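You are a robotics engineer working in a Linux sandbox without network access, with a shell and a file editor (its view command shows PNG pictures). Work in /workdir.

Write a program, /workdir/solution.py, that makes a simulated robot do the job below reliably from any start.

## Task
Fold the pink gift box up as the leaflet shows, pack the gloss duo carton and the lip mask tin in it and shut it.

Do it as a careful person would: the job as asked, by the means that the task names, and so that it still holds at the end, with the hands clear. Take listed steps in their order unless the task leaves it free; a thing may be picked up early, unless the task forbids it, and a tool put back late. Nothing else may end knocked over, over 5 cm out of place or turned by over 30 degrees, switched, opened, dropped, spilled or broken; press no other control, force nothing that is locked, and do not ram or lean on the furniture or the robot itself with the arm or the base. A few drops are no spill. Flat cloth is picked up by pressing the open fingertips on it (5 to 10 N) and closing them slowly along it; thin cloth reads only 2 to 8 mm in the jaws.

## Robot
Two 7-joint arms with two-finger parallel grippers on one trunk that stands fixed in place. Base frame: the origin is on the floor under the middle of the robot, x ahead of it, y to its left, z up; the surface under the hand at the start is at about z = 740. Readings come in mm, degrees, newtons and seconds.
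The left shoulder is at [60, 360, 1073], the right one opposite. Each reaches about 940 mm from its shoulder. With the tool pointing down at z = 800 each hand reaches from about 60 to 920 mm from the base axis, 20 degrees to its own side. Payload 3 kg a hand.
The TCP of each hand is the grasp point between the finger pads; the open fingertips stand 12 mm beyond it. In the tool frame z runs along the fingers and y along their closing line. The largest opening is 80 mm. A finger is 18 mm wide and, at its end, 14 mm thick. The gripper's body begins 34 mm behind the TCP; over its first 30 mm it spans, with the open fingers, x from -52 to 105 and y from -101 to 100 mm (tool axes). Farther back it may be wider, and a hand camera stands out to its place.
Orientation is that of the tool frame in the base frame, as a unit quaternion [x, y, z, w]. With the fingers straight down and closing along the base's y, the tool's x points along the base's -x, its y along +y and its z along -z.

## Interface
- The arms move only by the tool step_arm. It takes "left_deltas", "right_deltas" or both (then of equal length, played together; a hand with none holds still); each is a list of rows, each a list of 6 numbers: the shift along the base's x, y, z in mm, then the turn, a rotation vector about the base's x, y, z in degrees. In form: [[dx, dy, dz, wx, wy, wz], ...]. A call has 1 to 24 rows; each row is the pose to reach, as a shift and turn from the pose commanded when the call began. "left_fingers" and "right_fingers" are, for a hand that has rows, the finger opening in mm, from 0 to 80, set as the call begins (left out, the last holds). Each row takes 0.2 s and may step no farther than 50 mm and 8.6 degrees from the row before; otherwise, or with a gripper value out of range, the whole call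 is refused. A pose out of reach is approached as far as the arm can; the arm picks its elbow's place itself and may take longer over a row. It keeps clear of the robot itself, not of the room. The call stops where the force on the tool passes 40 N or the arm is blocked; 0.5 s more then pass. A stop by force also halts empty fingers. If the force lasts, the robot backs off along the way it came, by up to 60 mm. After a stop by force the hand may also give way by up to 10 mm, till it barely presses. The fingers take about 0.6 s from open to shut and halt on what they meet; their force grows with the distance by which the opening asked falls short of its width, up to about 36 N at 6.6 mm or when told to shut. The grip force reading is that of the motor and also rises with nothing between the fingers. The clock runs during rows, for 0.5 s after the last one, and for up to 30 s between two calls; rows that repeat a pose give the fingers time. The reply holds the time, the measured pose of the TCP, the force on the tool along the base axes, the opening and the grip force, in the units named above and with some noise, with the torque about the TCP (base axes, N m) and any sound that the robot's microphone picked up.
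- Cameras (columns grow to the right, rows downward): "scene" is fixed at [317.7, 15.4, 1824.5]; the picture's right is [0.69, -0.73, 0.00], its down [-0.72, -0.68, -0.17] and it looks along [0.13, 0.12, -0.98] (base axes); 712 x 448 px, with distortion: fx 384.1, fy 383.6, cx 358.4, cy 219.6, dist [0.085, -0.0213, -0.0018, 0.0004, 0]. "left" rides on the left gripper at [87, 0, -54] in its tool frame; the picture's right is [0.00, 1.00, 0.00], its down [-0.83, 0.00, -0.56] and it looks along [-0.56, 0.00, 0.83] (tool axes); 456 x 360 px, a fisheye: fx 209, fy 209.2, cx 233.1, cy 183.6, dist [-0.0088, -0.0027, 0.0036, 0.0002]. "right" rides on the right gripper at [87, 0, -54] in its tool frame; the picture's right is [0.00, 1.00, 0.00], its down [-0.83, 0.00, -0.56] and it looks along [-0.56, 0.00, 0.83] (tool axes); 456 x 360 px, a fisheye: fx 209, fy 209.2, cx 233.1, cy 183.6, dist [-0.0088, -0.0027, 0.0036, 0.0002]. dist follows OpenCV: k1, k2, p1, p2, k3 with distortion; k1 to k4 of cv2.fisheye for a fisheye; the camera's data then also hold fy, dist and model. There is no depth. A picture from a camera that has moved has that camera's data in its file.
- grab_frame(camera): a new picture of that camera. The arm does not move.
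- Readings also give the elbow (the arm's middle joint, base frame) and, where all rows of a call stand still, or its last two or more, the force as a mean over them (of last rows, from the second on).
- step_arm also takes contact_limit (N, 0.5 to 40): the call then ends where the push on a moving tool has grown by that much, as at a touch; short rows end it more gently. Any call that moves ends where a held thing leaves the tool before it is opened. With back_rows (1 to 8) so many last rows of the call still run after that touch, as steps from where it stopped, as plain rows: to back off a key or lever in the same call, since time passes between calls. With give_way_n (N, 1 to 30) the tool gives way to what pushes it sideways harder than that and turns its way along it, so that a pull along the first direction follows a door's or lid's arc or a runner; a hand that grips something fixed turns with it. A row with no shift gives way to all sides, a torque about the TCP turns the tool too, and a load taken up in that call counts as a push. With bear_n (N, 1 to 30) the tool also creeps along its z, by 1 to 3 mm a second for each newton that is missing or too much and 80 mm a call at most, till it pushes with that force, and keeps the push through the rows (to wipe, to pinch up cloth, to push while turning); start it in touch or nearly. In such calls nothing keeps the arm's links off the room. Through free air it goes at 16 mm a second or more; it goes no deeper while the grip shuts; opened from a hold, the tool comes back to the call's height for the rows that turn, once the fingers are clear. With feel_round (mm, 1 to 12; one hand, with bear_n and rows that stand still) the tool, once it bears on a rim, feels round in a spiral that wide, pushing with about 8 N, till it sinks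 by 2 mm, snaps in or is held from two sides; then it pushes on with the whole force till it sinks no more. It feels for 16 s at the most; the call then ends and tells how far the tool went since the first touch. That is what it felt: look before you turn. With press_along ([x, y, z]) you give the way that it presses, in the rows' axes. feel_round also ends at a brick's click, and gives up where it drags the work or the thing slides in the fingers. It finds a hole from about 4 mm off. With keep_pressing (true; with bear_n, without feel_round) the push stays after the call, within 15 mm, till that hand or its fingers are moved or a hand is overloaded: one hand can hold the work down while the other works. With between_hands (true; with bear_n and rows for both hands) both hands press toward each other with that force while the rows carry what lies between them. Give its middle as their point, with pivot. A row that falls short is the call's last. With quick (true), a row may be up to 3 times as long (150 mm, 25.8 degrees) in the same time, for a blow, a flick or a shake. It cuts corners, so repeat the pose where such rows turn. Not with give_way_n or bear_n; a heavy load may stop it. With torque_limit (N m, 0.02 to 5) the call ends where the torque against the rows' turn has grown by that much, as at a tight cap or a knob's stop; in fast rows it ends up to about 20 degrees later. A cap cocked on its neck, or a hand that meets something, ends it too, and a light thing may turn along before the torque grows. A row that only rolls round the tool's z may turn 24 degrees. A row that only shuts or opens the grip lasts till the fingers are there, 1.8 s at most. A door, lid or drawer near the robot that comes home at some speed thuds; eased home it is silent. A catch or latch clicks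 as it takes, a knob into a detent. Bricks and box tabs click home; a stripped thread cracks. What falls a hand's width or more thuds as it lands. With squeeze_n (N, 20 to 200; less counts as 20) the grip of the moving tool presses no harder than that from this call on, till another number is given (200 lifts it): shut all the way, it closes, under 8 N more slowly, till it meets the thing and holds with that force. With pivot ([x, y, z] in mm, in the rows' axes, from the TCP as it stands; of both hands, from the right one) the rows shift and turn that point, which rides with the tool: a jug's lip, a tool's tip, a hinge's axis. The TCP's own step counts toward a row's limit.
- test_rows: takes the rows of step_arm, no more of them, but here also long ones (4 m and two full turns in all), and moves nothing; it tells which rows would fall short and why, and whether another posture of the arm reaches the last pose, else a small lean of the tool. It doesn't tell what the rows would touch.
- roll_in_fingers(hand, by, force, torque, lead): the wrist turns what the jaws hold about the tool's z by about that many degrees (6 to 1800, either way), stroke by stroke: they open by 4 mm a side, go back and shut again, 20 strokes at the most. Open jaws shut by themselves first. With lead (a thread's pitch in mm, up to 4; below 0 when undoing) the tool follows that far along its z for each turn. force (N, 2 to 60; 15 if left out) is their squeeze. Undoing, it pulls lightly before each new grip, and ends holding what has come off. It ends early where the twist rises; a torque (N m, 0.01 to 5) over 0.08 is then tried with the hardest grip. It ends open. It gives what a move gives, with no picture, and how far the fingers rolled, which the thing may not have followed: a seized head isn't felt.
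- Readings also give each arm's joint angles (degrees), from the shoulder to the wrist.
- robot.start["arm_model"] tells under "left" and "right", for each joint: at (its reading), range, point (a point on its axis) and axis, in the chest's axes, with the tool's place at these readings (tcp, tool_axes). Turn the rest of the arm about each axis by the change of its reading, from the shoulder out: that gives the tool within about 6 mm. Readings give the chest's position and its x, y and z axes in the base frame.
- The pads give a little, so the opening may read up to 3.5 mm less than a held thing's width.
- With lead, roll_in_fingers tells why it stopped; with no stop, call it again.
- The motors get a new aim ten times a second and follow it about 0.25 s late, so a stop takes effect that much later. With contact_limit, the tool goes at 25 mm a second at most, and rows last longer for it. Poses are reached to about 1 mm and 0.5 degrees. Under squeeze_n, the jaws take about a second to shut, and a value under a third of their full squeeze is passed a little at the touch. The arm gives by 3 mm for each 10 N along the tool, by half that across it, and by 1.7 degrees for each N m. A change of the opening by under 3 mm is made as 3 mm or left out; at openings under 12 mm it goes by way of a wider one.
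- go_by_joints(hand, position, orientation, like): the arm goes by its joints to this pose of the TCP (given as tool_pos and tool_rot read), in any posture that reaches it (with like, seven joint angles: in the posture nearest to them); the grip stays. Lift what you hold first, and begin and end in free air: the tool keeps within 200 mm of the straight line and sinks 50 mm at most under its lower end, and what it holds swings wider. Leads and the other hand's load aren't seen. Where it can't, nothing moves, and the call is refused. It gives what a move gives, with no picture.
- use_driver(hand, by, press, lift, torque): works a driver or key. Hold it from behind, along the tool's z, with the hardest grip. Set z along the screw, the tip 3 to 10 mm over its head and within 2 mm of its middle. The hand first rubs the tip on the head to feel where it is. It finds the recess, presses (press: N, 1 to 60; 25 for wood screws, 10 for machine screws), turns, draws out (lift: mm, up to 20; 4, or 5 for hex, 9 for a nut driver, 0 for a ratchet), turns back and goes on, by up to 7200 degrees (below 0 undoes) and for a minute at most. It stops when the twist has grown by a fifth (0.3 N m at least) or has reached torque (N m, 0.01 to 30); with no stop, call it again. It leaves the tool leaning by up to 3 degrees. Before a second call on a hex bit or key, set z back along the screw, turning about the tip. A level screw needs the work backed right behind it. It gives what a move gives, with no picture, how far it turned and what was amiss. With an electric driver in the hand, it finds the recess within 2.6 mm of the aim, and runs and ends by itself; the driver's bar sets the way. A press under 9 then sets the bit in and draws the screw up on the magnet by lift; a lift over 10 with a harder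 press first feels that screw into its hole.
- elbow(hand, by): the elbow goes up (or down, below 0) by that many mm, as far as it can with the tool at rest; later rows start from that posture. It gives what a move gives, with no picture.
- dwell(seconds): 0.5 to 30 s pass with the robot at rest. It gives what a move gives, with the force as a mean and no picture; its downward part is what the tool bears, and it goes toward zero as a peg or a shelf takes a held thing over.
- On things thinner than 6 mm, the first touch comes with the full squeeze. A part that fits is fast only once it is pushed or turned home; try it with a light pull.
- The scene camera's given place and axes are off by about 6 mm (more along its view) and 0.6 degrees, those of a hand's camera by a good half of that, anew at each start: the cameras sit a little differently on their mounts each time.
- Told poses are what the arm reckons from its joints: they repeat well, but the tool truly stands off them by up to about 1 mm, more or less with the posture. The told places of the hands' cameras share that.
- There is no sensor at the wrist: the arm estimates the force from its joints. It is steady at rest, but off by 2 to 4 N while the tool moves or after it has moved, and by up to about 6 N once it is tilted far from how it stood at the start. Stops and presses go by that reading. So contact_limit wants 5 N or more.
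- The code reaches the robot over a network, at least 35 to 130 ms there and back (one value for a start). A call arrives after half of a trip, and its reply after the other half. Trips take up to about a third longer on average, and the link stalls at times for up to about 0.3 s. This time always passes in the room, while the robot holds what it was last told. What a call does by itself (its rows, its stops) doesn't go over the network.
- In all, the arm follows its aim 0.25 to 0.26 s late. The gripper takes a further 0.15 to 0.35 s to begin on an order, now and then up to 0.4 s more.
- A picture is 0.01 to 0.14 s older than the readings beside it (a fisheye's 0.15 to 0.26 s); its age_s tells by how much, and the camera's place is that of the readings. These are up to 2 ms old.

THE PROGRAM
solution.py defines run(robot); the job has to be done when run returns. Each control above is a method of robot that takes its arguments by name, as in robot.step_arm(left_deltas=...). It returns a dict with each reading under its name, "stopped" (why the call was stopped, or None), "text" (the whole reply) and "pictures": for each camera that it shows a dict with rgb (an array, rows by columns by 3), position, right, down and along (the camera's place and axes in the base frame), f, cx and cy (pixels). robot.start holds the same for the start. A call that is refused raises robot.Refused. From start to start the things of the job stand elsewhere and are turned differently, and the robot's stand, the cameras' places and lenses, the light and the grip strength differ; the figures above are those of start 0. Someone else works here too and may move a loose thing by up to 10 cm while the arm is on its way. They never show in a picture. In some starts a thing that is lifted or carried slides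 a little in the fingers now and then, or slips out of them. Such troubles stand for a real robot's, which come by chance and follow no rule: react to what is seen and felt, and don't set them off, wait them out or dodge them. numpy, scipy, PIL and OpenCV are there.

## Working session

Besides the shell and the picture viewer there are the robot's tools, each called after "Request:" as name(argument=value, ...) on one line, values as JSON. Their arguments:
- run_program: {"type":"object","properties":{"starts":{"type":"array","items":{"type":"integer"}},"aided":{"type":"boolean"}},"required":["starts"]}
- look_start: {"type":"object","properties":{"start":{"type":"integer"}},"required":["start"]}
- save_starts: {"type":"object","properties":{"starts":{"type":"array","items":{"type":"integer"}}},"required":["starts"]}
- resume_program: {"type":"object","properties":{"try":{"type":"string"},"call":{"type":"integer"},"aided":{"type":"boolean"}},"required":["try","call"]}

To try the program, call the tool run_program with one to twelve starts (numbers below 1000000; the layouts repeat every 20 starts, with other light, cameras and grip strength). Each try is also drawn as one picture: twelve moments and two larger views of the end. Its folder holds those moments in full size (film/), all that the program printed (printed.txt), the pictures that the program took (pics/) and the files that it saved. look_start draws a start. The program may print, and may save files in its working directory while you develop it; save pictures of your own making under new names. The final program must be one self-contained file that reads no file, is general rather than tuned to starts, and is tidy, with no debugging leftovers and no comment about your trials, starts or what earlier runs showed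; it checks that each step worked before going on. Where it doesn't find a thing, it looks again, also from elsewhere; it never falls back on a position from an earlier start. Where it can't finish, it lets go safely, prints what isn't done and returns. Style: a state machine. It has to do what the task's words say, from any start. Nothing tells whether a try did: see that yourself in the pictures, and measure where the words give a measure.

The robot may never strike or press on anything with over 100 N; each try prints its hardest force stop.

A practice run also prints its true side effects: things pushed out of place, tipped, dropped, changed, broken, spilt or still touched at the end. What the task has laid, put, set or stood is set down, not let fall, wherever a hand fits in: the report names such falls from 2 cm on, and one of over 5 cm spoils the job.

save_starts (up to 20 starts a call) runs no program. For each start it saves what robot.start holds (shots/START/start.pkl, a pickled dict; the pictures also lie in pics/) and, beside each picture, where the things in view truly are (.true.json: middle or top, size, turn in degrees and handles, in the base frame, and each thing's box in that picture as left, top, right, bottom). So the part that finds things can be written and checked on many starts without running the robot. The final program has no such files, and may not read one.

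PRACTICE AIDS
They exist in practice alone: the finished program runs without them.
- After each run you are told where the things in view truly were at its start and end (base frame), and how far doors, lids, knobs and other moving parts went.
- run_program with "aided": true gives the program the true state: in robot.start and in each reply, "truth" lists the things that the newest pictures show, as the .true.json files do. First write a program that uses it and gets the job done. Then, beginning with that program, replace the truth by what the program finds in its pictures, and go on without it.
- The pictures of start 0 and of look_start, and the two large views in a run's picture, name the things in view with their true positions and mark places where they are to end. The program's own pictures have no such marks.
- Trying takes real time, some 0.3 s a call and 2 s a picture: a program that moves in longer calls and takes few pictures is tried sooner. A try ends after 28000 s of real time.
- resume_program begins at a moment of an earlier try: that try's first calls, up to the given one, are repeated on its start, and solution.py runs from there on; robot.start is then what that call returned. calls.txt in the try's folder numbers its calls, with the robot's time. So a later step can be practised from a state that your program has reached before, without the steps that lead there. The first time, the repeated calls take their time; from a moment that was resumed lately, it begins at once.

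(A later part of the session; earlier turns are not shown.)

View /workdir/tmp/a.png

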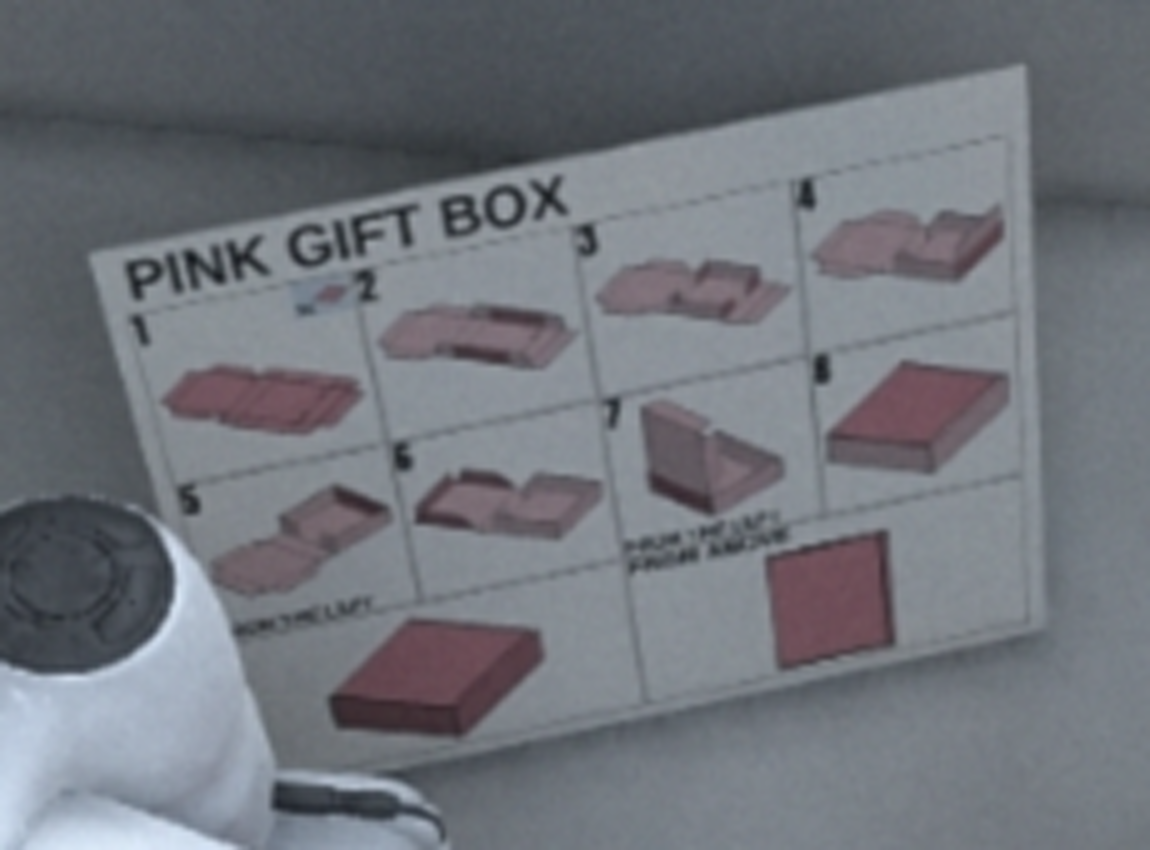

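View /workdir/tmp/b.png

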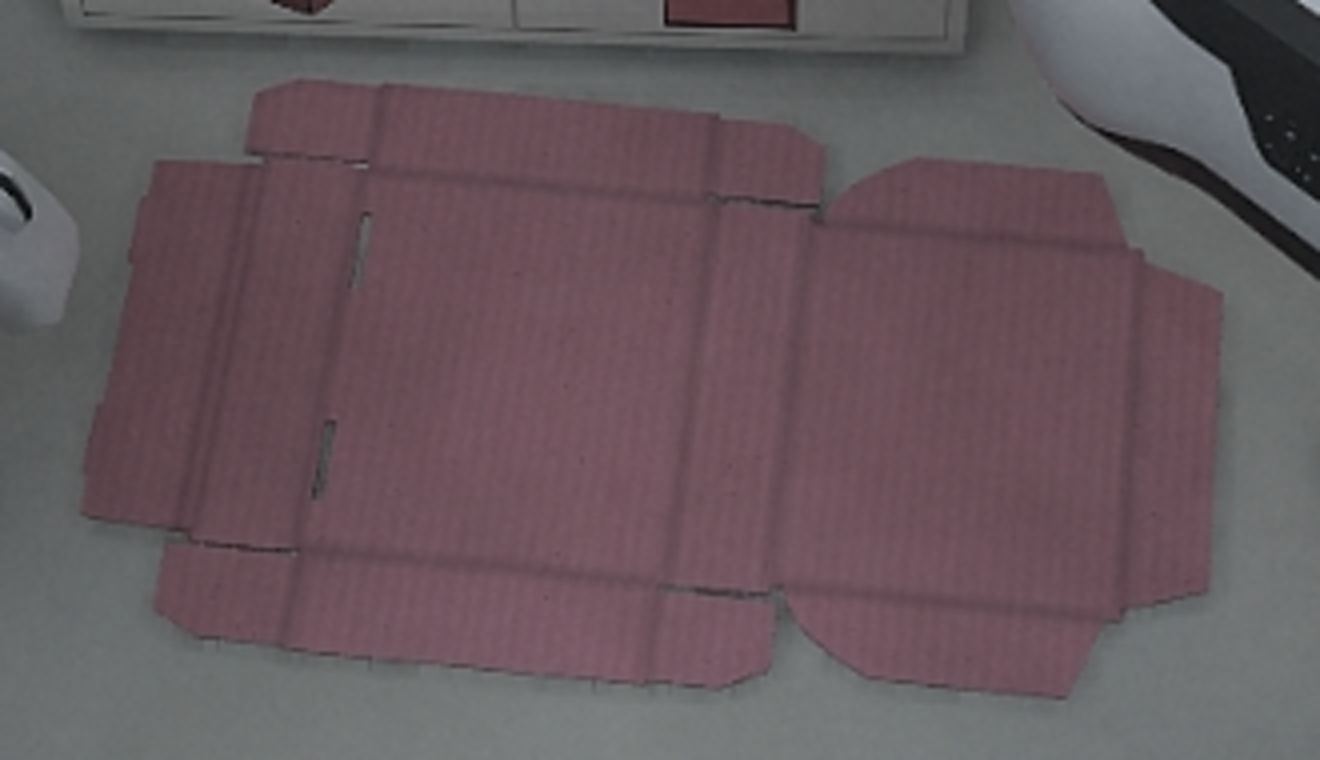

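```bash
cd /workdir; cat > lib.py <<'EOF'
import numpy as np, math, pickle
from scipy.spatial.transform import Rotation as Rot, Slerp
np.set_printoptions(precision=1, suppress=True, linewidth=200)
def unit(v):
    v=np.asarray(v,float); return v/np.linalg.norm(v)
def frame(z,x):
    z=unit(z); x=np.asarray(x,float); x=unit(x-z*(x@z)); return Rot.from_matrix(np.c_[x,np.cross(z,x),z])
def rv(axis,deg): return Rot.from_rotvec(unit(axis)*math.radians(deg))
DOWN=frame([0,0,-1],[-1,0,0])
class Arms:
    def __init__(s,robot):
        s.r=robot; s.last=robot.start; s.cmd={}; s.sync()
        s.truth={}
        s.note(robot.start)
    def note(s,r):
        for t in r.get('truth',[]) or []:
            s.truth[t['name']]=t
    def pose(s,h):
        return np.array(s.last[h+'_tool_pos'],float),Rot.from_quat(s.last[h+'_tool_rot'])
    def sync(s,hs=('left','right')):
        for h in hs: s.cmd[h]=s.pose(h)
    def rows(s,start,way,step,turn):
        out=[];p0,r0=start
        for p1,r1 in way:
            p1=np.asarray(p1,float)
            d=(r1*r0.inv()).as_rotvec()
            n=max(1,math.ceil(np.linalg.norm(p1-p0)/step),math.ceil(np.degrees(np.linalg.norm(d))/turn))
            for i in range(1,n+1): out.append((p0+(p1-p0)*i/n,Rot.from_rotvec(d*i/n)*r0))
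            p0,r0=p1,r1
        return out
    def move(s,left=None,right=None,step=40,turn=7.5,lf=None,rf=None,hold=0,**kw):
        ways={h:(w if isinstance(w,list) else [w]) for h,w in (('left',left),('right',right)) if w is not None}
        if lf is not None and 'left' not in ways: ways['left']=[s.cmd['left']]
        if rf is not None and 'right' not in ways: ways['right']=[s.cmd['right']]
        rows={h:s.rows(s.cmd[h],w,step,turn) for h,w in ways.items()}
        n=max(len(r) for r in rows.values())+hold
        for r in rows.values(): r+= [r[-1]]*(n-len(r))
        for k in range(0,n,24):
            a=dict(kw)
            for h,r in rows.items():
                p0,r0=s.cmd[h]
                a[h+'_deltas']=[[float(x) for x in np.r_[p-p0,np.degrees((q*r0.inv()).as_rotvec())]] for p,q in r[k:k+24]]
            if k==0:
                if lf is not None: a['left_fingers']=lf
                if rf is not None: a['right_fingers']=rf
            s.last=s.r.step_arm(**a); s.note(s.last)
            if s.last['stopped']:
                print('STOP',s.last['stopped']); s.sync(rows.keys()); break
            for h,r in rows.items(): s.cmd[h]=r[min(k+24,n)-1]
            if 'bear_n' in kw: s.sync(rows.keys())
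        return s.last
    def show(s,tag=''):
        o=f"{tag} t={s.last['clock']}"
        for h in ('left','right'):
            p,r=s.pose(h)
            o+=f" | {h[0]} p{p} e{p-s.cmd[h][0]} r{np.degrees((r*s.cmd[h][1].inv()).magnitude()):.1f} F{np.array(s.last[h+'_force'])} w{s.last[h+'_gripper_width']}"
        print(o)
    def grab(s,c):
        r=s.r.grab_frame(camera=c); s.note(r); return r['pictures'][c]
    def angles(s):
        print('   ',{n.replace('pink gift box ',''):t['now'] for n,t in s.truth.items() if 'now' in t and abs(t['now'])>0.5}, s.truth['pink gift box']['centre'], s.truth['pink gift box']['yaw'], s.truth['pink gift box']['tilt'])
def cam_pose(pos,along,camdown):
    """tool pose that puts the hand camera at pos looking along"""
    a=unit(along); d=np.asarray(camdown,float); d=unit(d-a*(d@a)); r=np.cross(d,a)
    ta=unit([-0.5624,0,0.8268]); tr=np.array([0,1.,0]); td=np.cross(ta,tr)
    R=Rot.from_matrix(np.c_[r,d,a]@np.c_[tr,td,ta].T)
    return np.asarray(pos,float)-R.apply([87,0,-54]),R
EOF
cat > solution.py <<'EOF'
import sys, os
sys.path.insert(0,'/workdir')
from lib import *
def run(robot):
    print(os.getcwd(), os.listdir('.'))
    A=Arms(robot)
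    print(robot.start.keys()); print(robot.start.get('truth'))
    c=np.array([819,32,873.]); n=unit([-0.81,0,0.59]); u=np.array([0.59,0,0.81])
    A.move(left=([450,450,1050],DOWN))
    for dy,du in [(130,40),(0,40),(-130,40),(-130,-40),(0,-40),(130,-40)]:
        A.move(right=cam_pose(c+n*165+u*du+[0,dy,0],-n+u*0.15,u)); A.show(); A.grab('right')
    print(A.last['text']); print(A.last.keys())
    # the left gripper seen by the right camera
    P=np.array([450,120,1000.])
    A.move(right=([450,-250,1000],DOWN))
    for yaw,w in [(0,80),(90,80),(90,0),(-90,0)]:
        A.move(left=(P,rv([0,0,1],yaw)*DOWN),right=cam_pose(P+[0,-230,20],[0,1,0],[0,0,1]),lf=w); A.show(); A.grab('right')
    A.move(left=([450,450,1050],DOWN),right=([450,-350,1000],DOWN))
    A.grab('scene')
    for p in [(505,200),(505,50),(505,-100)]:
        A.move(right=cam_pose([p[0]-30,p[1],930],[0.2,0,-1],[1,0,0])); A.show(); A.grab('right')
EOF
```

```text
(no output)
```

Request:
run_program(starts=[12], aided=true)

```text
start 12: the program ran to its end; ended at 44 s after 30 calls; force stops 0; side effects: none; picture: runs/002_start12/film.png
truly, at the start (base frame, mm): pink gift box middle [505.0, 116.0, 741.0], turned -163.0 degrees; gloss duo carton middle [535.0, 415.0, 749.0], turned -82.0 degrees; pink gift box inside top [505.0, 114.0, 743.0], turned -163.0 degrees; lip mask tin middle [521.0, -297.0, 749.0], turned -97.0 degrees; pink gift box lid flap middle [589.0, -170.0, 741.0], turned to 0.0 degrees (shut 90.0, open 0.0); pink gift box inner wall middle [460.0, 265.0, 741.0], turned to 0.0 degrees (shut 90.0, open 0.0); pink gift box left lid wing middle [663.0, -52.0, 741.0], turned to 0.0 degrees (shut 90.0, open 0.0); pink gift box wall top middle [468.0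, 241.0, 741.0], turned to -0.0 degrees (shut 90.0, open 0.0); pink gift box left front ear middle [584.0, 251.0, 741.0], turned to -0.0 degrees (shut 90.0, open 0.0); gift box leaflet middle [819.0, 32.0, 873.0], turned -90.0 degrees; pink gift box front wall middle [475.0, 216.0, 741.0], turned to -0.0 degrees (shut 90.0, open 0.0); pink gift box lid middle [562.0, -79.0, 741.0], turned to 0.0 degrees (shut 90.0, open 0.0); pink gift box left side middle [614.0, 148.0, 741.0], turned to 0.0 degrees (shut 90.0, open 0.0); pink gift box left back ear middle [643.0, 49.0, 741.0], turned to 0.0 degrees (shut 90.0, open 0.0); pink gift box right front ear middle [365.0, 186.0, 741.0], turned to -0.0 degrees (shut 90.0, open 0.0); pink gift box right lid wing middle [463.0, -111.0, 741.0], turned to 0.0 degrees (shut 90.0, open 0.0)
truly, at the end (base frame, mm): pink gift box middle [505.0, 116.0, 741.0], turned -163.0 degrees; gloss duo carton middle [535.0, 415.0, 749.0], turned -82.0 degrees; pink gift box inside top [505.0, 114.0, 743.0], turned -163.0 degrees; lip mask tin middle [521.0, -297.0, 749.0], turned -97.0 degrees; pink gift box right lid wing middle [463.0, -111.0, 741.0], turned to 0.0 degrees (shut 90.0, open 0.0); pink gift box lid flap middle [589.0, -170.0, 741.0], turned to 0.0 degrees (shut 90.0, open 0.0); pink gift box lid middle [562.0, -79.0, 741.0], turned to 0.0 degrees (shut 90.0, open 0.0); pink gift box right back ear middle [425.0, -16.0, 741.0], turned to 0.0 degrees (shut 90.0, open 0.0); pink gift box back wall middle [534.0, 16.0, 741.0], turned to -0.0 degrees (shut 90.0, open 0.0); pink gift box left lid wing middle [663.0, -52.0, 741.0], turned to 0.0 degrees (shut 90.0, open 0.0); pink gift box left back ear middle [643.0, 49.0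, 741.0], turned to 0.0 degrees (shut 90.0, open 0.0); pink gift box right side middle [395.0, 84.0, 741.0], turned to 0.0 degrees (shut 90.0, open 0.0); pink gift box left side middle [614.0, 148.0, 741.0], turned to 0.0 degrees (shut 90.0, open 0.0); gift box leaflet middle [819.0, 32.0, 873.0], turned -90.0 degrees; pink gift box inner wall middle [460.0, 265.0, 741.0], turned to 0.0 degrees (shut 90.0, open 0.0); pink gift box wall top middle [468.0, 241.0, 741.0], turned to -0.0 degrees (shut 90.0, open 0.0)
truly, parts that move: pink gift box lid flap turns from 90 (shut) to 0 (open) degrees: 0 at the start, 0 to 0 on the way, 0 at the end; pink gift box inner wall turns from 90 (shut) to 0 (open) degrees: 0 at the start, 0 to 0 on the way, 0 at the end; pink gift box left lid wing turns from 90 (shut) to 0 (open) degrees: 0 at the start, 0 to 0 on the way, 0 at the end; pink gift box wall top turns from 90 (shut) to 0 (open) degrees: -0 at the start, -0 to -0 on the way, -0 at the end; pink gift box left front ear turns from 90 (shut) to 0 (open) degrees: -0 at the start, -0 to -0 on the way, -0 at the end; pink gift box front wall turns from 90 (shut) to 0 (open) degrees: -0 at the start, -0 to -0 on the way, -0 at the end; pink gift box lid turns from 90 (shut) to 0 (open) degrees: 0 at the start, 0 to 0 on the way, 0 at the end; pink gift box left side turns from 90 (shut) to 0 (open) degrees: 0 at the start, 0 to 0 on the way, 0 at the end
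4.7 F[-1.  -0.4 -1.5] w80.0
 t=12.1 | l p[ 449.7  450.2 1049.8] e[-0.3  0.2 -0.2] r0.2 F[ 0.1 -0.4  0.7] w80.0 | r p[741.  107.5 934.9] e[-23.2 -54.5   3.5] r4.7 F[ 0.3 -0.6 -0.7] w80.0
clock: 12.1
left_tool_pos: [449.7, 450.2, 1049.8]
left_tool_rot: [-0.001, 1.0, -0.001, 0.0]
left_force: [0.1, -0.4, 0.7]
left_moment: [0.05, 0.13, 0.11]
left_gripper_width: 80.0
left_grasp_force: 0.0
left_joint angles: [-6.7, -24.6, -6.1, 147.1, -2.9, 57.4, -10.7]
left_elbow: [3.0, 362.1, 1393.9]
right_tool_pos: [741.0, 107.5, 934.9]
right_tool_rot: [-0.001, 0.979, 0.0, 0.204]
right_force: [0.3, -0.6, -0.7]
right_moment: [0.18, 0.06, 0.23]
right_gripper_width: 80.0
right_grasp_force: 0.1
right_joint angles: [38.1, 51.3, -2.7, 66.6, -17.0, 44.3, 47.0]
right_elbow: [297.0, -179.1, 1207.1]
right joints allow a turn about the tool's z of: [90.0, -270.0]
chest position: [-0.0, 0.2, 1073.0]
chest axes: [[1.0, 0.0001, 0.0], [-0.0001, 1.0, -0.0001], [0.0, 0.0001, 1.0]]
dict_keys(['stopped', 'text', 'clock', 'left_tool_pos', 'left_tool_rot', 'left_force', 'left_moment', 'left_gripper_width', 'left_grasp_force', 'left_joint angles', 'left_elbow', 'right_tool_pos', 'right_tool_rot', 'right_force', 'right_moment', 'right_gripper_width', 'right_grasp_force', 'right_joint angles', 'right_elbow', "right joints allow a turn about the tool's z of", 'chest position', 'chest axes', 'truth', 'pictures'])
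 t=20.4 | l p[449.2 119.8 999.6] e[-0.8 -0.2 -0.4] r0.2 F[-0.3  0.   1.1] w80.0 | r p[ 427.3  -71.1 1066.5] e[-22.7 -54.7   4.9] r4.6 F[ 1.2  0.7 -2.3] w80.0
 t=23.5 | l p[ 449.9  120.1 1000.1] e[-0.1  0.1  0.1] r0.3 F[-0.3  0.1  1. ] w80.0 | r p[ 427.3  -70.8 1066.2] e[-22.7 -54.4   4.6] r4.6 F[ 1.6  0.9 -2.5] w80.0
 t=25.1 | l p[ 449.8  120.  1000.1] e[-0.2  0.   0.1] r0.3 F[-0.4  0.   0.8] w0.0 | r p[ 427.3  -70.8 1066.3] e[-22.7 -54.4   4.7] r4.6 F[ 1.6  0.9 -2.3] w80.0
 t=30.6 | l p[ 449.8  119.6 1000.4] e[-0.2 -0.4  0.4] r0.4 F[0.2 0.3 0.5] w0.0 | r p[ 427.3  -70.9 1066.2] e[-22.7 -54.5   4.6] r4.6 F[ 1.5  0.9 -2.4] w80.0
 t=39.3 | l p[ 449.9  450.  1050.2] e[-0.1  0.   0.2] r0.2 F[-1.   1.   0.4] w0.0 | r p[511.2 145.2 850.3] e[-22.9 -54.8   3.9] r4.4 F[-0.8 -0.6  0.8] w80.0
 t=41.5 | l p[ 449.9  450.1 1050.1] e[-0.1  0.1  0.1] r0.2 F[-0.5  0.1  0.3] w0.0 | r p[510.6  -3.9 850.1] e[-23.5 -53.9   3.7] r4.7 F[ 0.2 -0.3 -1.7] w80.0
 t=43.7 | l p[ 450.1  449.8 1050.1] e[ 0.1 -0.2  0.1] r0.2 F[-0.7  0.5  0.9] w0.0 | r p[ 511.1 -153.6  849.9] e[-23.  -53.6   3.5] r4.6 F[ 1.1  0.1 -0.8] w80.0
```

```bash
cd /workdir; ls runs/002_start12 runs/002_start12/*/; cat runs/002_start12/calls.txt | cut -c1-250; cat runs/002_start12/printed.txt | cut -c1-400 | head -20
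```

```text
runs/002_start12:
calls.txt
film
film.png
pics
printed.txt
solution.py

runs/002_start12/film/:
00_0s.png
01_6s.png
02_6s.png
03_11s.png
04_16s.png
05_23s.png
06_23s.png
07_31s.png
08_35s.png
09_41s.png
10_41s.png
11_44s.png

runs/002_start12/pics/:
000_left.json
000_left.png
000_right.json
000_right.png
000_scene.json
000_scene.png
003_right.json
003_right.png
006_right.json
006_right.png
008_right.json
008_right.png
010_right.json
010_right.png
012_right.json
012_right.png
015_right.json
015_right.png
019_right.json
019_right.png
022_right.json
022_right.png
024_right.json
024_right.png
027_right.json
027_right.png
029_scene.json
029_scene.png
031_right.json
031_right.png
034_right.json
034_right.png
036_right.json
036_right.png
1 1.4 s step_arm
2 3.8 s step_arm
3 3.9 s grab_frame
4 5.5 s step_arm
5 5.6 s grab_frame
6 7.0 s step_arm
7 7.0 s grab_frame
8 8.2 s step_arm
9 8.3 s grab_frame
10 10.4 s step_arm
11 10.6 s grab_frame
12 12.1 s step_arm
13 12.2 s grab_frame
14 16.3 s step_arm
15 20.4 s step_arm
16 20.5 s grab_frame
17 23.5 s step_arm
18 23.5 s grab_frame
19 25.1 s step_arm
20 25.2 s grab_frame
21 30.6 s step_arm
22 30.6 s grab_frame
23 34.8 s step_arm
24 34.8 s grab_frame
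25 39.3 s step_arm
26 39.3 s grab_frame
27 41.5 s step_arm
28 41.5 s grab_frame
29 43.7 s step_arm
30 43.7 s grab_frame
/workdir/runs/002_start12 ['.link', 'solution.py', 'printed.txt', 'pics']
dict_keys(['stopped', 'text', 'clock', 'left_tool_pos', 'left_tool_rot', 'left_force', 'left_moment', 'left_gripper_width', 'left_grasp_force', 'left_joint angles', 'left_elbow', 'right_tool_pos', 'right_tool_rot', 'right_force', 'right_moment', 'right_gripper_width', 'right_grasp_force', 'right_joint angles', 'right_elbow', 'chest position', 'chest axes', 'truth', 'pictures', 'arm_model'])
[{'name': 'pink gift box', 'centre': [505.0, 116.0, 741.0], 'size': [183.0, 163.0, 3.0], 'yaw': -163.0, 'tilt': 0, 'foot_top_z': [740.0, 743.0]}, {'name': 'gloss duo carton', 'centre': [535.0, 415.0, 749.0], 'size': [115.0, 48.0, 19.0], 'yaw': -82.0, 'tilt': 0, 'foot_top_z': [740.0, 759.0]}, {'name': 'pink gift box inside', 'top': [505.0, 114.0, 743.0], 'size': [156.0, 126.0], 'yaw': -163.0}, {'na
 t=3.8 | l p[ 449.7  449.9 1049.9] e[-0.3 -0.1 -0.1] r0.2 F[-0.3 -0.3  0.9] w80.0 | r p[788.  107.9 999.4] e[-23.4 -54.1   3.2] r4.7 F[ 0.8 -0.1 -0.7] w80.0
 t=5.5 | l p[ 449.8  450.  1049.8] e[-0.2  0.  -0.2] r0.2 F[-0.4  0.2  0.2] w80.0 | r p[ 788.1  -21.7 1000. ] e[-23.3 -53.7   3.8] r4.7 F[ 1.3  0.4 -1.2] w80.0
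 t=7.0 | l p[ 449.9  450.1 1049.7] e[-0.1  0.1 -0.3] r0.2 F[0.4 0.5 0.7] w80.0 | r p[ 788.  -152.   999.6] e[-23.4 -54.    3.4] r4.6 F[ 0.   2.  -1.1] w80.0
 t=8.2 | l p[ 449.7  450.  1049.8] e[-0.3  0.  -0.2] r0.1 F[0.  0.4 0.6] w80.0 | r p[ 740.7 -151.6  935.8] e[-23.5 -53.6   4.4] r4.5 F[ 0.9 -0.3  1.2] w80.0
 t=10.4 | l p[ 449.7  450.  1049.9] e[-0.3  0.  -0.1] r0.2 F[ 0.7 -0.7  1. ] w80.0 | r p[741.2 -22.3 935.6] e[-23.  -54.3   4.2] r4.7 F[-1.  -0.4 -1.5] w80.0
 t=12.1 | l p[ 449.7  450.2 1049.8] e[-0.3  0.2 -0.2] r0.2 F[ 0.1 -0.4  0.7] w80.0 | r p[741.  107.5 934.9] e[-23.2 -54.5   3.5] r4.7 F[ 0.3 -0.6 -0.7] w80.0
clock: 12.1
left_tool_pos: [449.7, 450.2, 1049.8]
left_tool_rot: [-0.001, 1.0, -0.001, 0.0]
left_force: [0.1, -0.4, 0.7]
left_moment: [0.05, 0.13, 0.11]
left_gripper_width: 80.0
left_grasp_force: 0.0
left_joint angles: [-6.7, -24.6, -6.1, 147.1, -2.9, 57.4, -10.7]
left_elbow: [3.0, 362.1, 1393.9]
right_tool_pos: [741.0, 107.5, 934.9]
right_tool_rot: [-0.001, 0.979, 0.0, 0.204]
```

View /workdir/runs/002_start12/film.png

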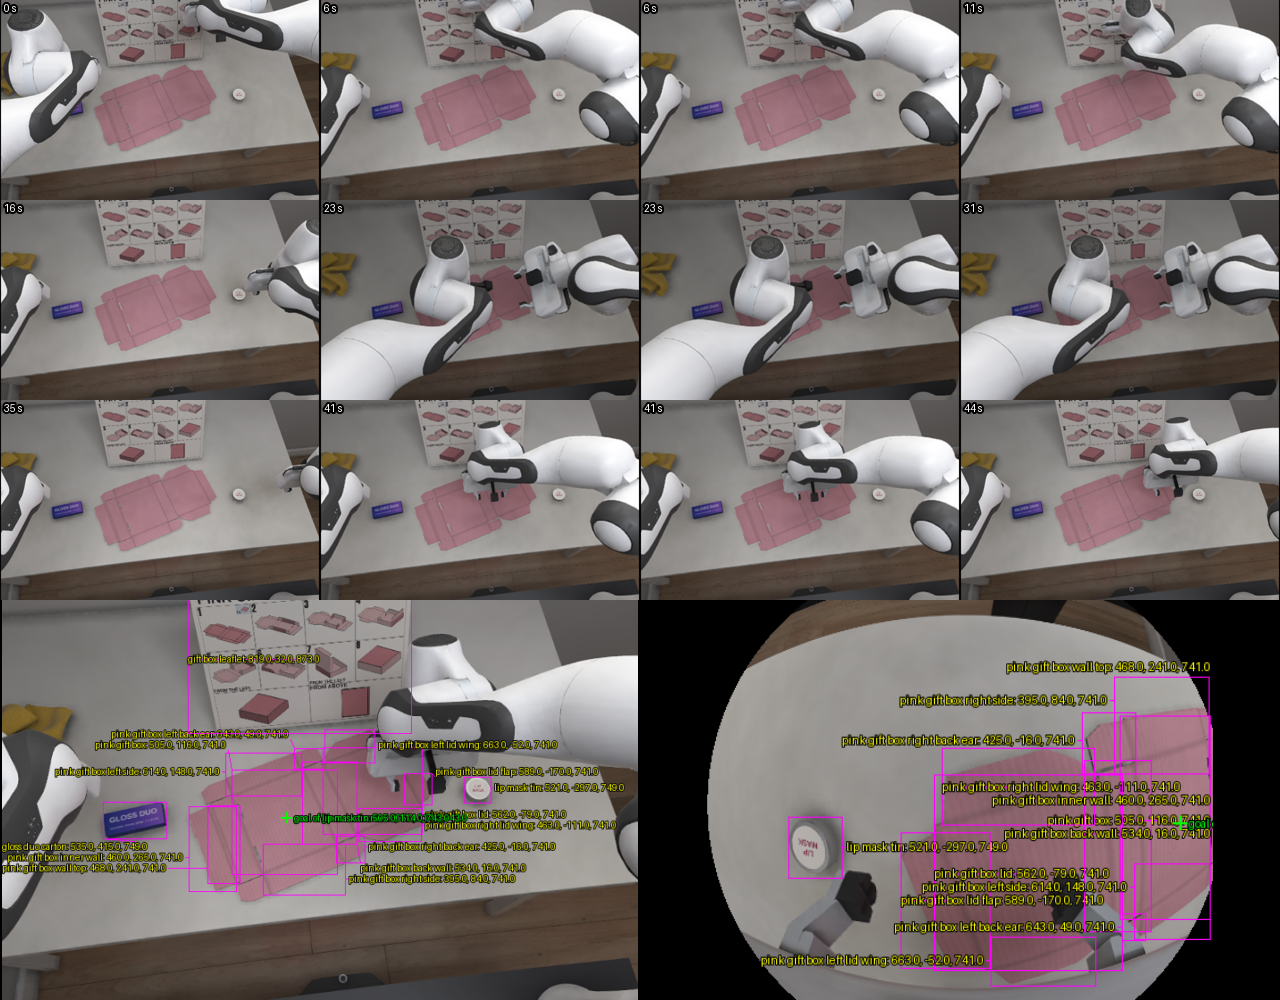

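```bash
cd /workdir; cat > mont.py <<'EOF'
import sys,cv2,numpy as np
def mont(files,out,cols=3,scale=1.0,rot=False):
    ims=[]
    for f in files:
        im=cv2.imread(f)
        if rot: im=im[::-1,::-1]
        im=cv2.resize(im,None,fx=scale,fy=scale,interpolation=cv2.INTER_CUBIC if scale>1 else cv2.INTER_AREA)
        cv2.putText(im,f.split('/')[-1][:-4],(5,18),0,0.55,(0,255,255),1)
        ims.append(im)
    h=max(i.shape[0] for i in ims); w=max(i.shape[1] for i in ims)
    ims=[cv2.copyMakeBorder(i,0,h-i.shape[0],0,w-i.shape[1],cv2.BORDER_CONSTANT) for i in ims]
    while len(ims)%cols: ims.append(np.zeros_like(ims[0]))
    cv2.imwrite(out,np.vstack([np.hstack(ims[j:j+cols]) for j in range(0,len(ims),cols)]))
if __name__=='__main__':
    out,cols,scale,rot=sys.argv[1:5]
    mont(sys.argv[5:],out,int(cols),float(scale),rot=='1')
EOF
cd runs/002_start12/pics; python3 ../../../mont.py /workdir/tmp/a.png 2 1.7 1 003_right.png 006_right.png 012_right.png 015_right.png;  python3 ../../../mont.py /workdir/tmp/b.png 2 1.7 1 019_right.png 022_right.png 024_right.png 027_right.png
```

```text
(no output)
```

View /workdir/tmp/a.png

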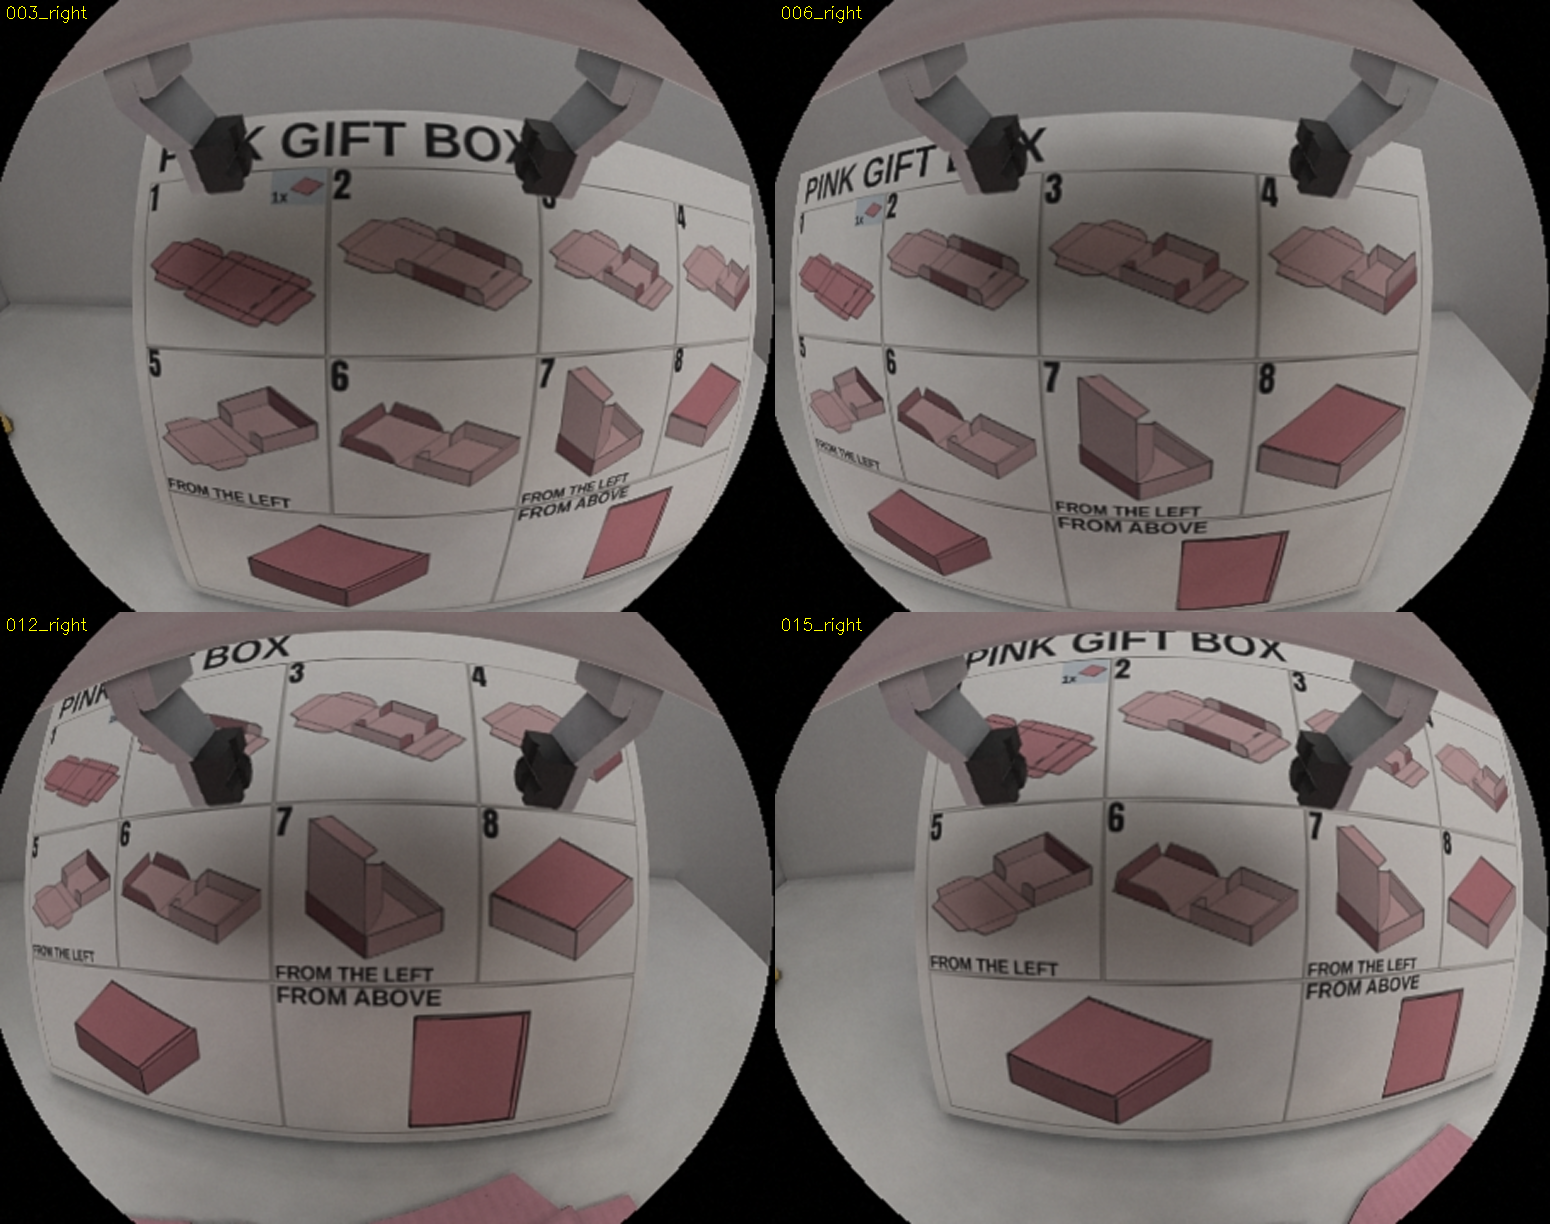

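View /workdir/tmp/b.png

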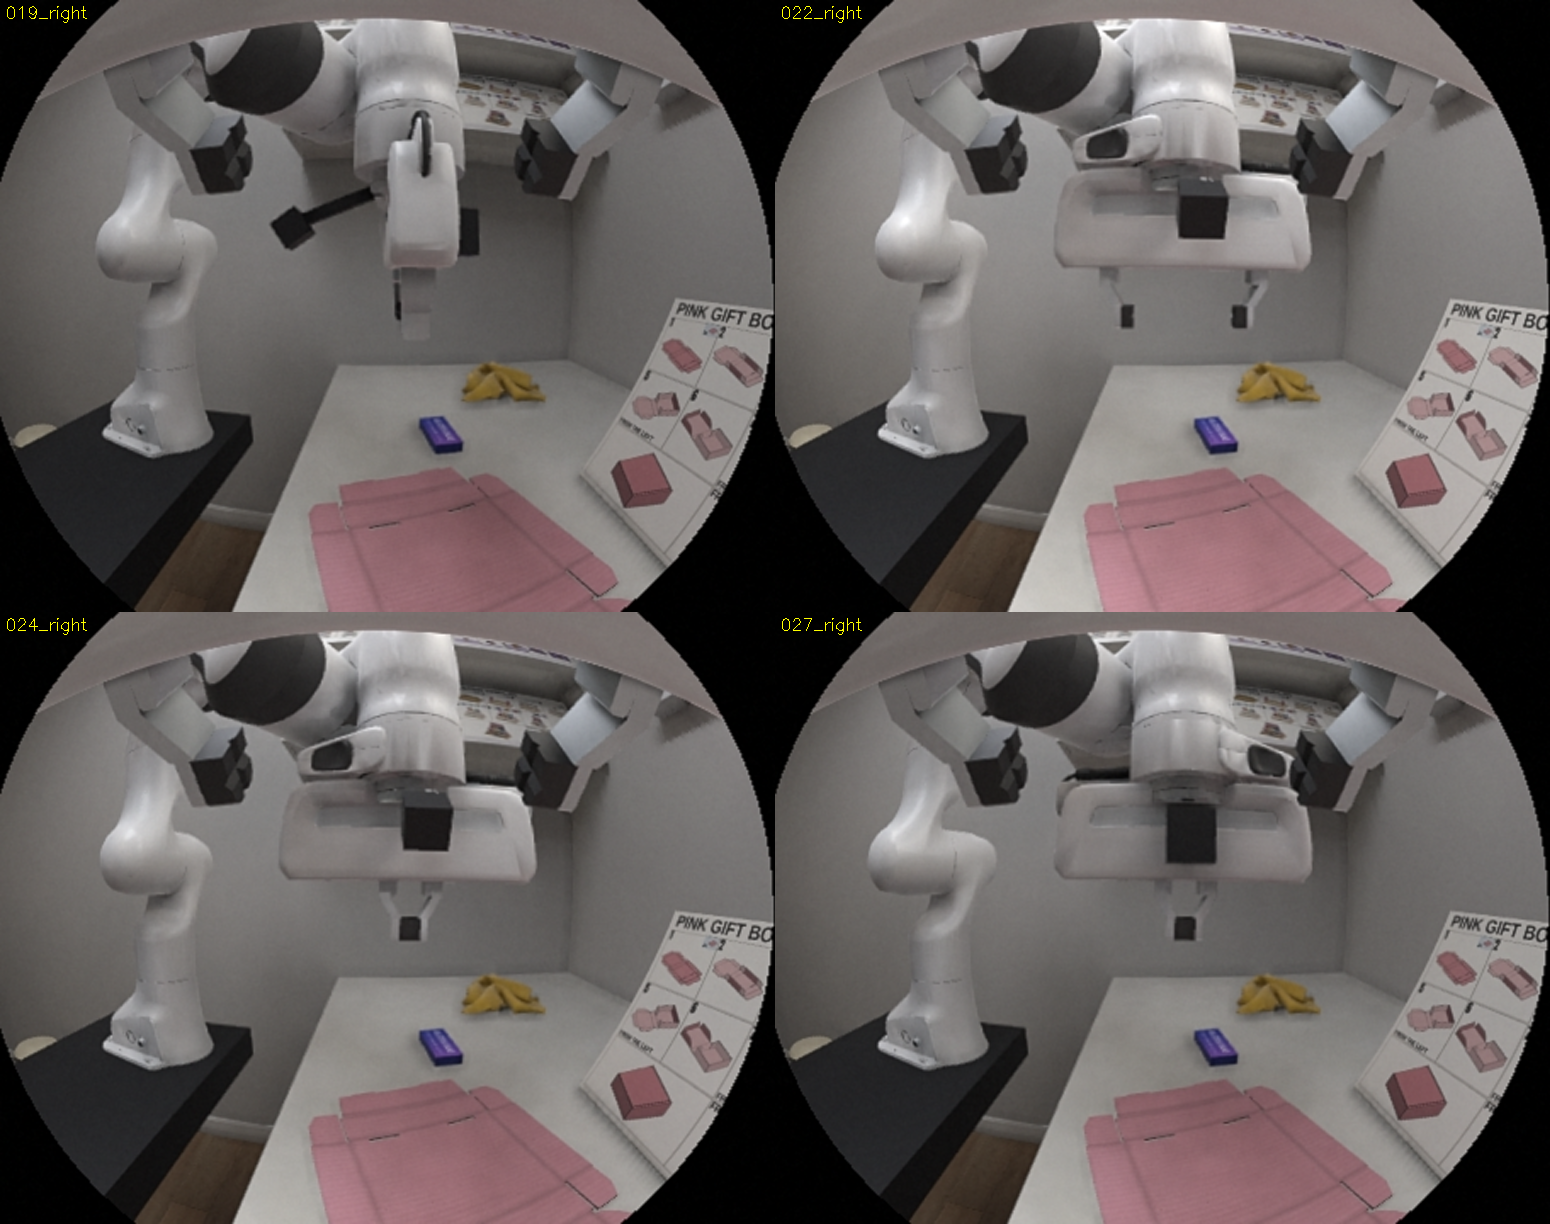

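```bash
cd /workdir; cat > vis.py <<'EOF'
import numpy as np, cv2, json, glob
def load(path):
    c=json.load(open(path[:-4]+'.json')); c={k:(np.array(v) if isinstance(v,list) else v) for k,v in c.items()}
    c['rgb']=cv2.imread(path)[:,:,::-1].copy(); return c
def project(c,P):
    d=np.asarray(P,float)-c['position']
    x,y,z=d@c['right'],d@c['down'],d@c['along']
    k=c.get('dist',np.zeros(5))
    if c.get('model')=='fisheye':
        r=np.hypot(x,y)+1e-9; t=np.arctan2(r,z); t2=t*t
        s=t*(1+t2*(k[0]+t2*(k[1]+t2*(k[2]+t2*k[3]))))/r
        a,b=x*s,y*s; ok=t<1.05
    else:
        ok=z>1; z=np.maximum(z,1); a,b=x/z,y/z; r2=a*a+b*b; ok&=r2<1.6
        s=1+r2*(k[0]+r2*(k[1]+r2*k[4]))
        a,b=a*s+2*k[2]*a*b+k[3]*(r2+2*a*a), b*s+k[2]*(r2+2*b*b)+2*k[3]*a*b
    u,v=c['f']*a+c['cx'],c.get('fy',c['f'])*b+c['cy']
    h,w=c['rgb'].shape[:2]
    return np.stack([u,v],-1),ok&(u>=0)&(u<=w-1)&(v>=0)&(v<=h-1)
def sample(c,P,img=None):
    uv,ok=project(c,P); uv=uv.astype(np.float32)
    o=cv2.remap(c['rgb'] if img is None else img,uv[...,0],uv[...,1],cv2.INTER_CUBIC); o[~ok]=0
    return o
EOF
python3 -c "
from vis import *
import math
def rect(c,cx,cy,yaw,s=2.6):
    v,u=np.meshgrid(np.arange(-340,200,1/s),np.arange(-155,155,1/s))
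    a=math.radians(yaw+180); U=np.array([math.cos(a),math.sin(a),0]); V=np.array([-math.sin(a),math.cos(a),0])
    P=np.array([cx,cy,743])+u[...,None]*U+v[...,None]*V
    o=sample(c,P)[:,:,::-1].copy()
    o=cv2.convertScaleAbs(o,alpha=1.5)
    for x in range(-340,200,20):
        X=int((x+340)*s); cv2.line(o,(X,0),(X,8),(0,255,255),1); cv2.putText(o,str(x),(X-14,22),0,0.35,(0,255,255))
        for y in range(-140,150,20): cv2.circle(o,(X,int((y+155)*s)),1,(0,255,255),-1)
    for y in range(-140,150,20): cv2.putText(o,str(y),(2,int((y+155)*s)+3),0,0.35,(0,255,255))
    return o
c=load('runs/002_start12/pics/031_right.png'); a=rect(c,505,116,-163)
c=load('shots/12/pics/000_scene.png'); b=rect(c,505,116,-163)
cv2.imwrite('tmp/a.png',np.vstack([a,b]))
"
```

```text
(no output)
```

View /workdir/tmp/a.png

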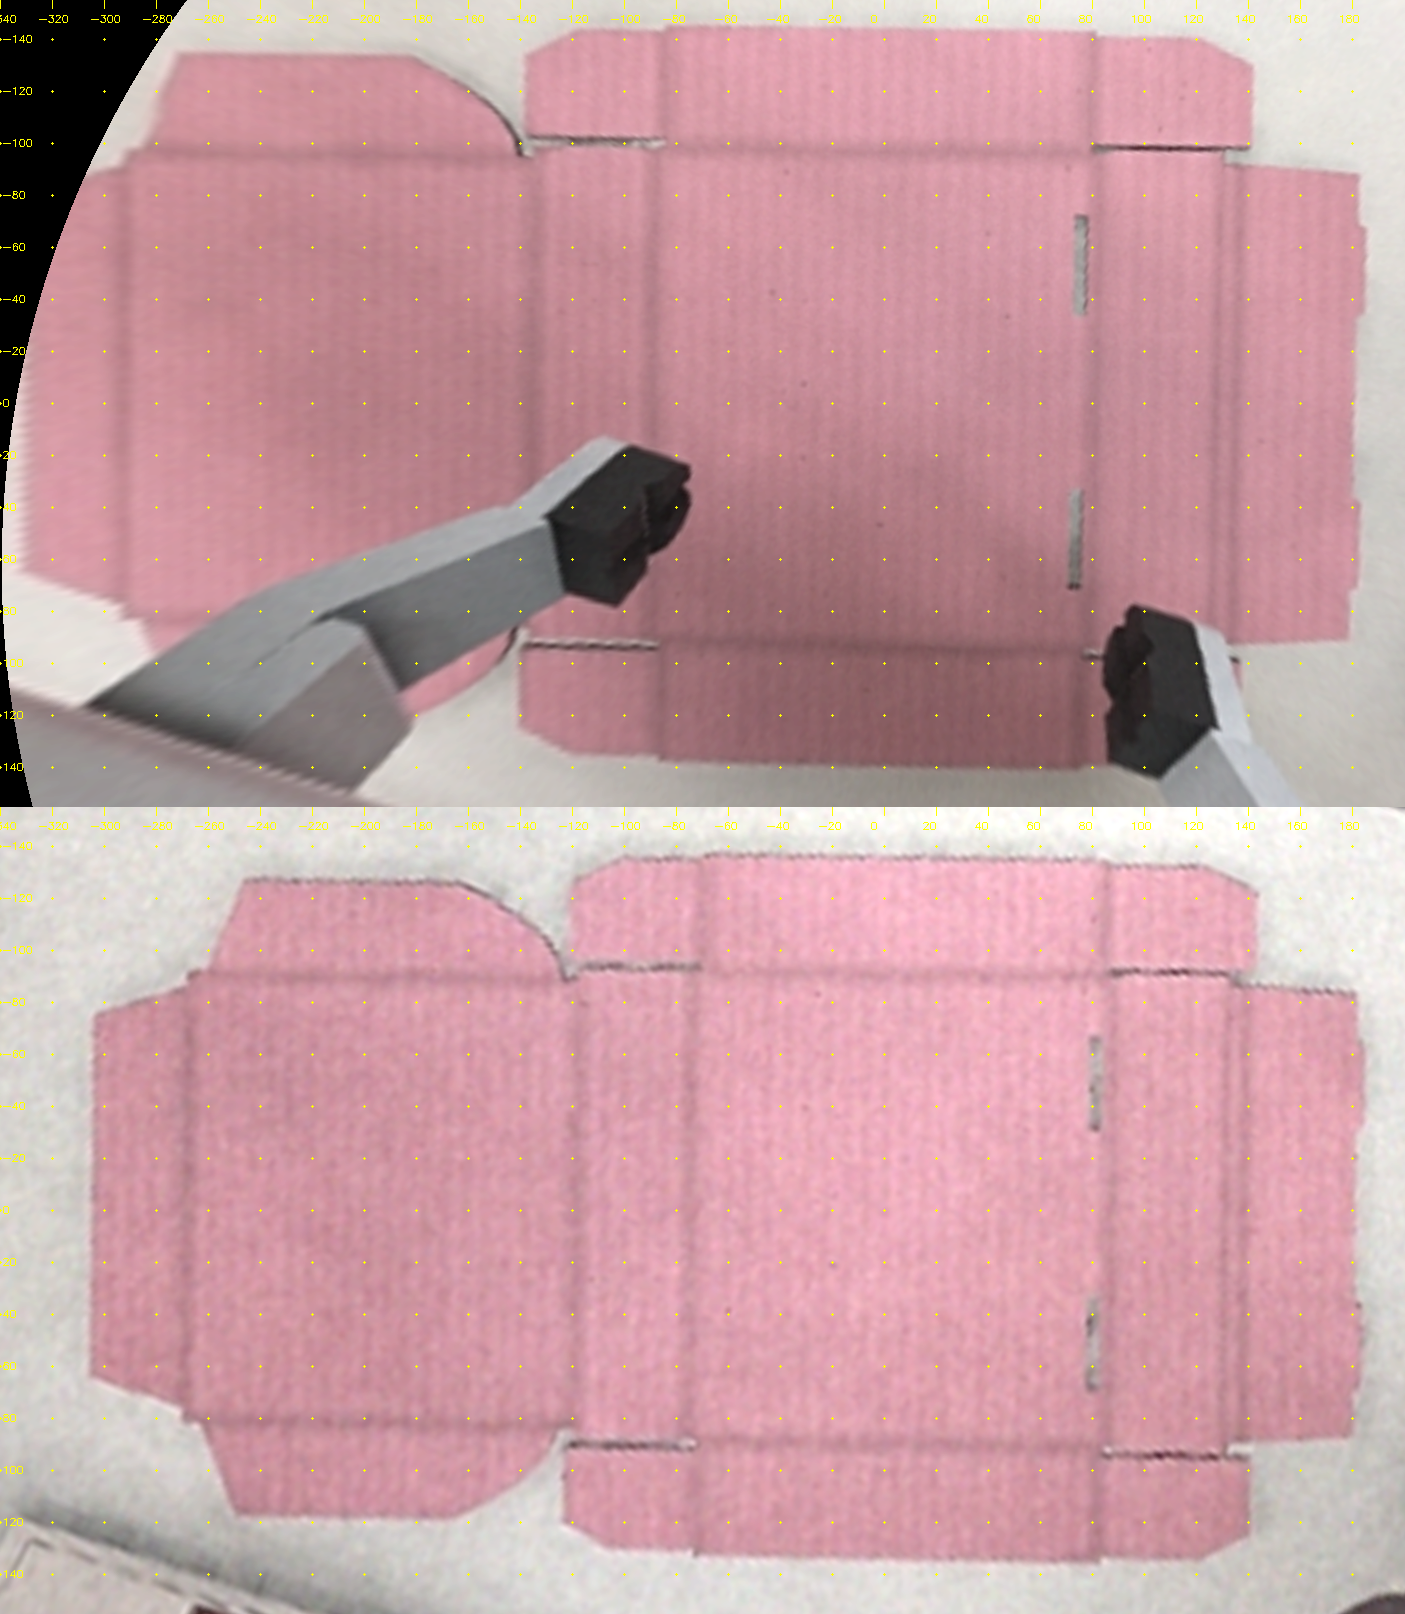

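```bash
cd /workdir; python3 - <<'EOF'
import re
s=open('lib.py').read()
s=s.replace("""            s.last=s.r.step_arm(**a); s.note(s.last)
""","""            s.last=s.r.step_arm(**a); s.note(s.last); s.n+=1
            ex=[l for l in s.last['text'].split('\\n') if not l.startswith(('clock','left_','right_','chest','left joints allow','right joints allow'))]
            if ex: print('  #',s.n,ex)
""")
s=s.replace("s.truth={}\n","s.truth={}; s.n=0\n")
s=s.replace("r=s.r.grab_frame(camera=c); s.note(r);","r=s.r.grab_frame(camera=c); s.note(r); s.n+=1;")
s=s.replace("""            if 'bear_n' in kw: s.sync(rows.keys())
""","""            if 'bear_n' in kw: s.sync(rows.keys())
            for h in rows:
                if np.linalg.norm(s.pose(h)[0]-s.cmd[h][0])>12: print('SHORT',h,s.pose(h)[0]-s.cmd[h][0]); s.sync([h])
""")
s=s.replace('''o=f"{tag} t={s.last['clock']}"''','''o=f"[{s.n}] {tag} t={s.last['clock']}"''')
s+='''
class Box:
    def __init__(s,A):
        t=A.truth['pink gift box']; s.c=np.array(t['centre'][:2]+[740.]); s.R=rv([0,0,1],t['yaw']+180)
    def p(s,u,v,z): return s.c+s.R.apply([u,v,z])
    def tip(s,uvz,z=(0,0,-1),x=(-1,0,0),at=(0,0,12)):
        R=s.R*frame(z,x); return s.p(*uvz)-R.apply(at),R
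def sind(a): return math.sin(math.radians(a))
def cosd(a): return math.cos(math.radians(a))
'''
open('lib.py','w').write(s)
EOF
cat > solution.py <<'EOF'
import sys, os
sys.path.insert(0,'/workdir')
from lib import *
def run(robot):
    A=Arms(robot); B=Box(A)
    hz=(0,-sind(20),-cosd(20)); hx=(0,1,0)
    A.move(left=B.tip((40,50,80),hz,hx),right=B.tip((-160,-20,80)),lf=0,rf=60); A.show()
    A.move(left=B.tip((40,50,14),hz,hx),right=B.tip((-160,-20,10))); A.show()
    A.move(right=B.tip((-160,-20,-5)),contact_limit=5); A.show('table')
    A.move(right=A.cmd['right'],hold=2); A.show('table')
    A.move(left=[A.cmd['left']]*8,bear_n=10,keep_pressing=True); A.show('hold')
    for z in (3,1,0.5,0,-0.5,-1,0.5):
        A.move(right=B.tip((-160,-20,z)),hold=1); A.show(f'z{z}')
    for u in (-140,-138,-137,-136,-135):
        A.move(right=B.tip((u,-20,0.5),at=(-9,0,12)),hold=1); A.show(f'u{u}')
    for a in (5,10,20,30,45,60):
        A.move(right=B.tip((-91-44*cosd(a),-20,0.5+44*sind(a)),at=(-9,0,12)),step=3); A.show(f'a{a}'); A.angles()
    A.grab('right'); A.angles()
    for u in (-100,-92,-80,-70):
        A.move(right=B.tip((u,-20,30),at=(-9,0,12)),step=5); A.show(f'u{u}'); A.angles()
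        A.move(right=B.tip((-140,-20,30),at=(-9,0,12)),step=10); A.grab('right'); A.angles()
EOF
```

```text
(no output)
```

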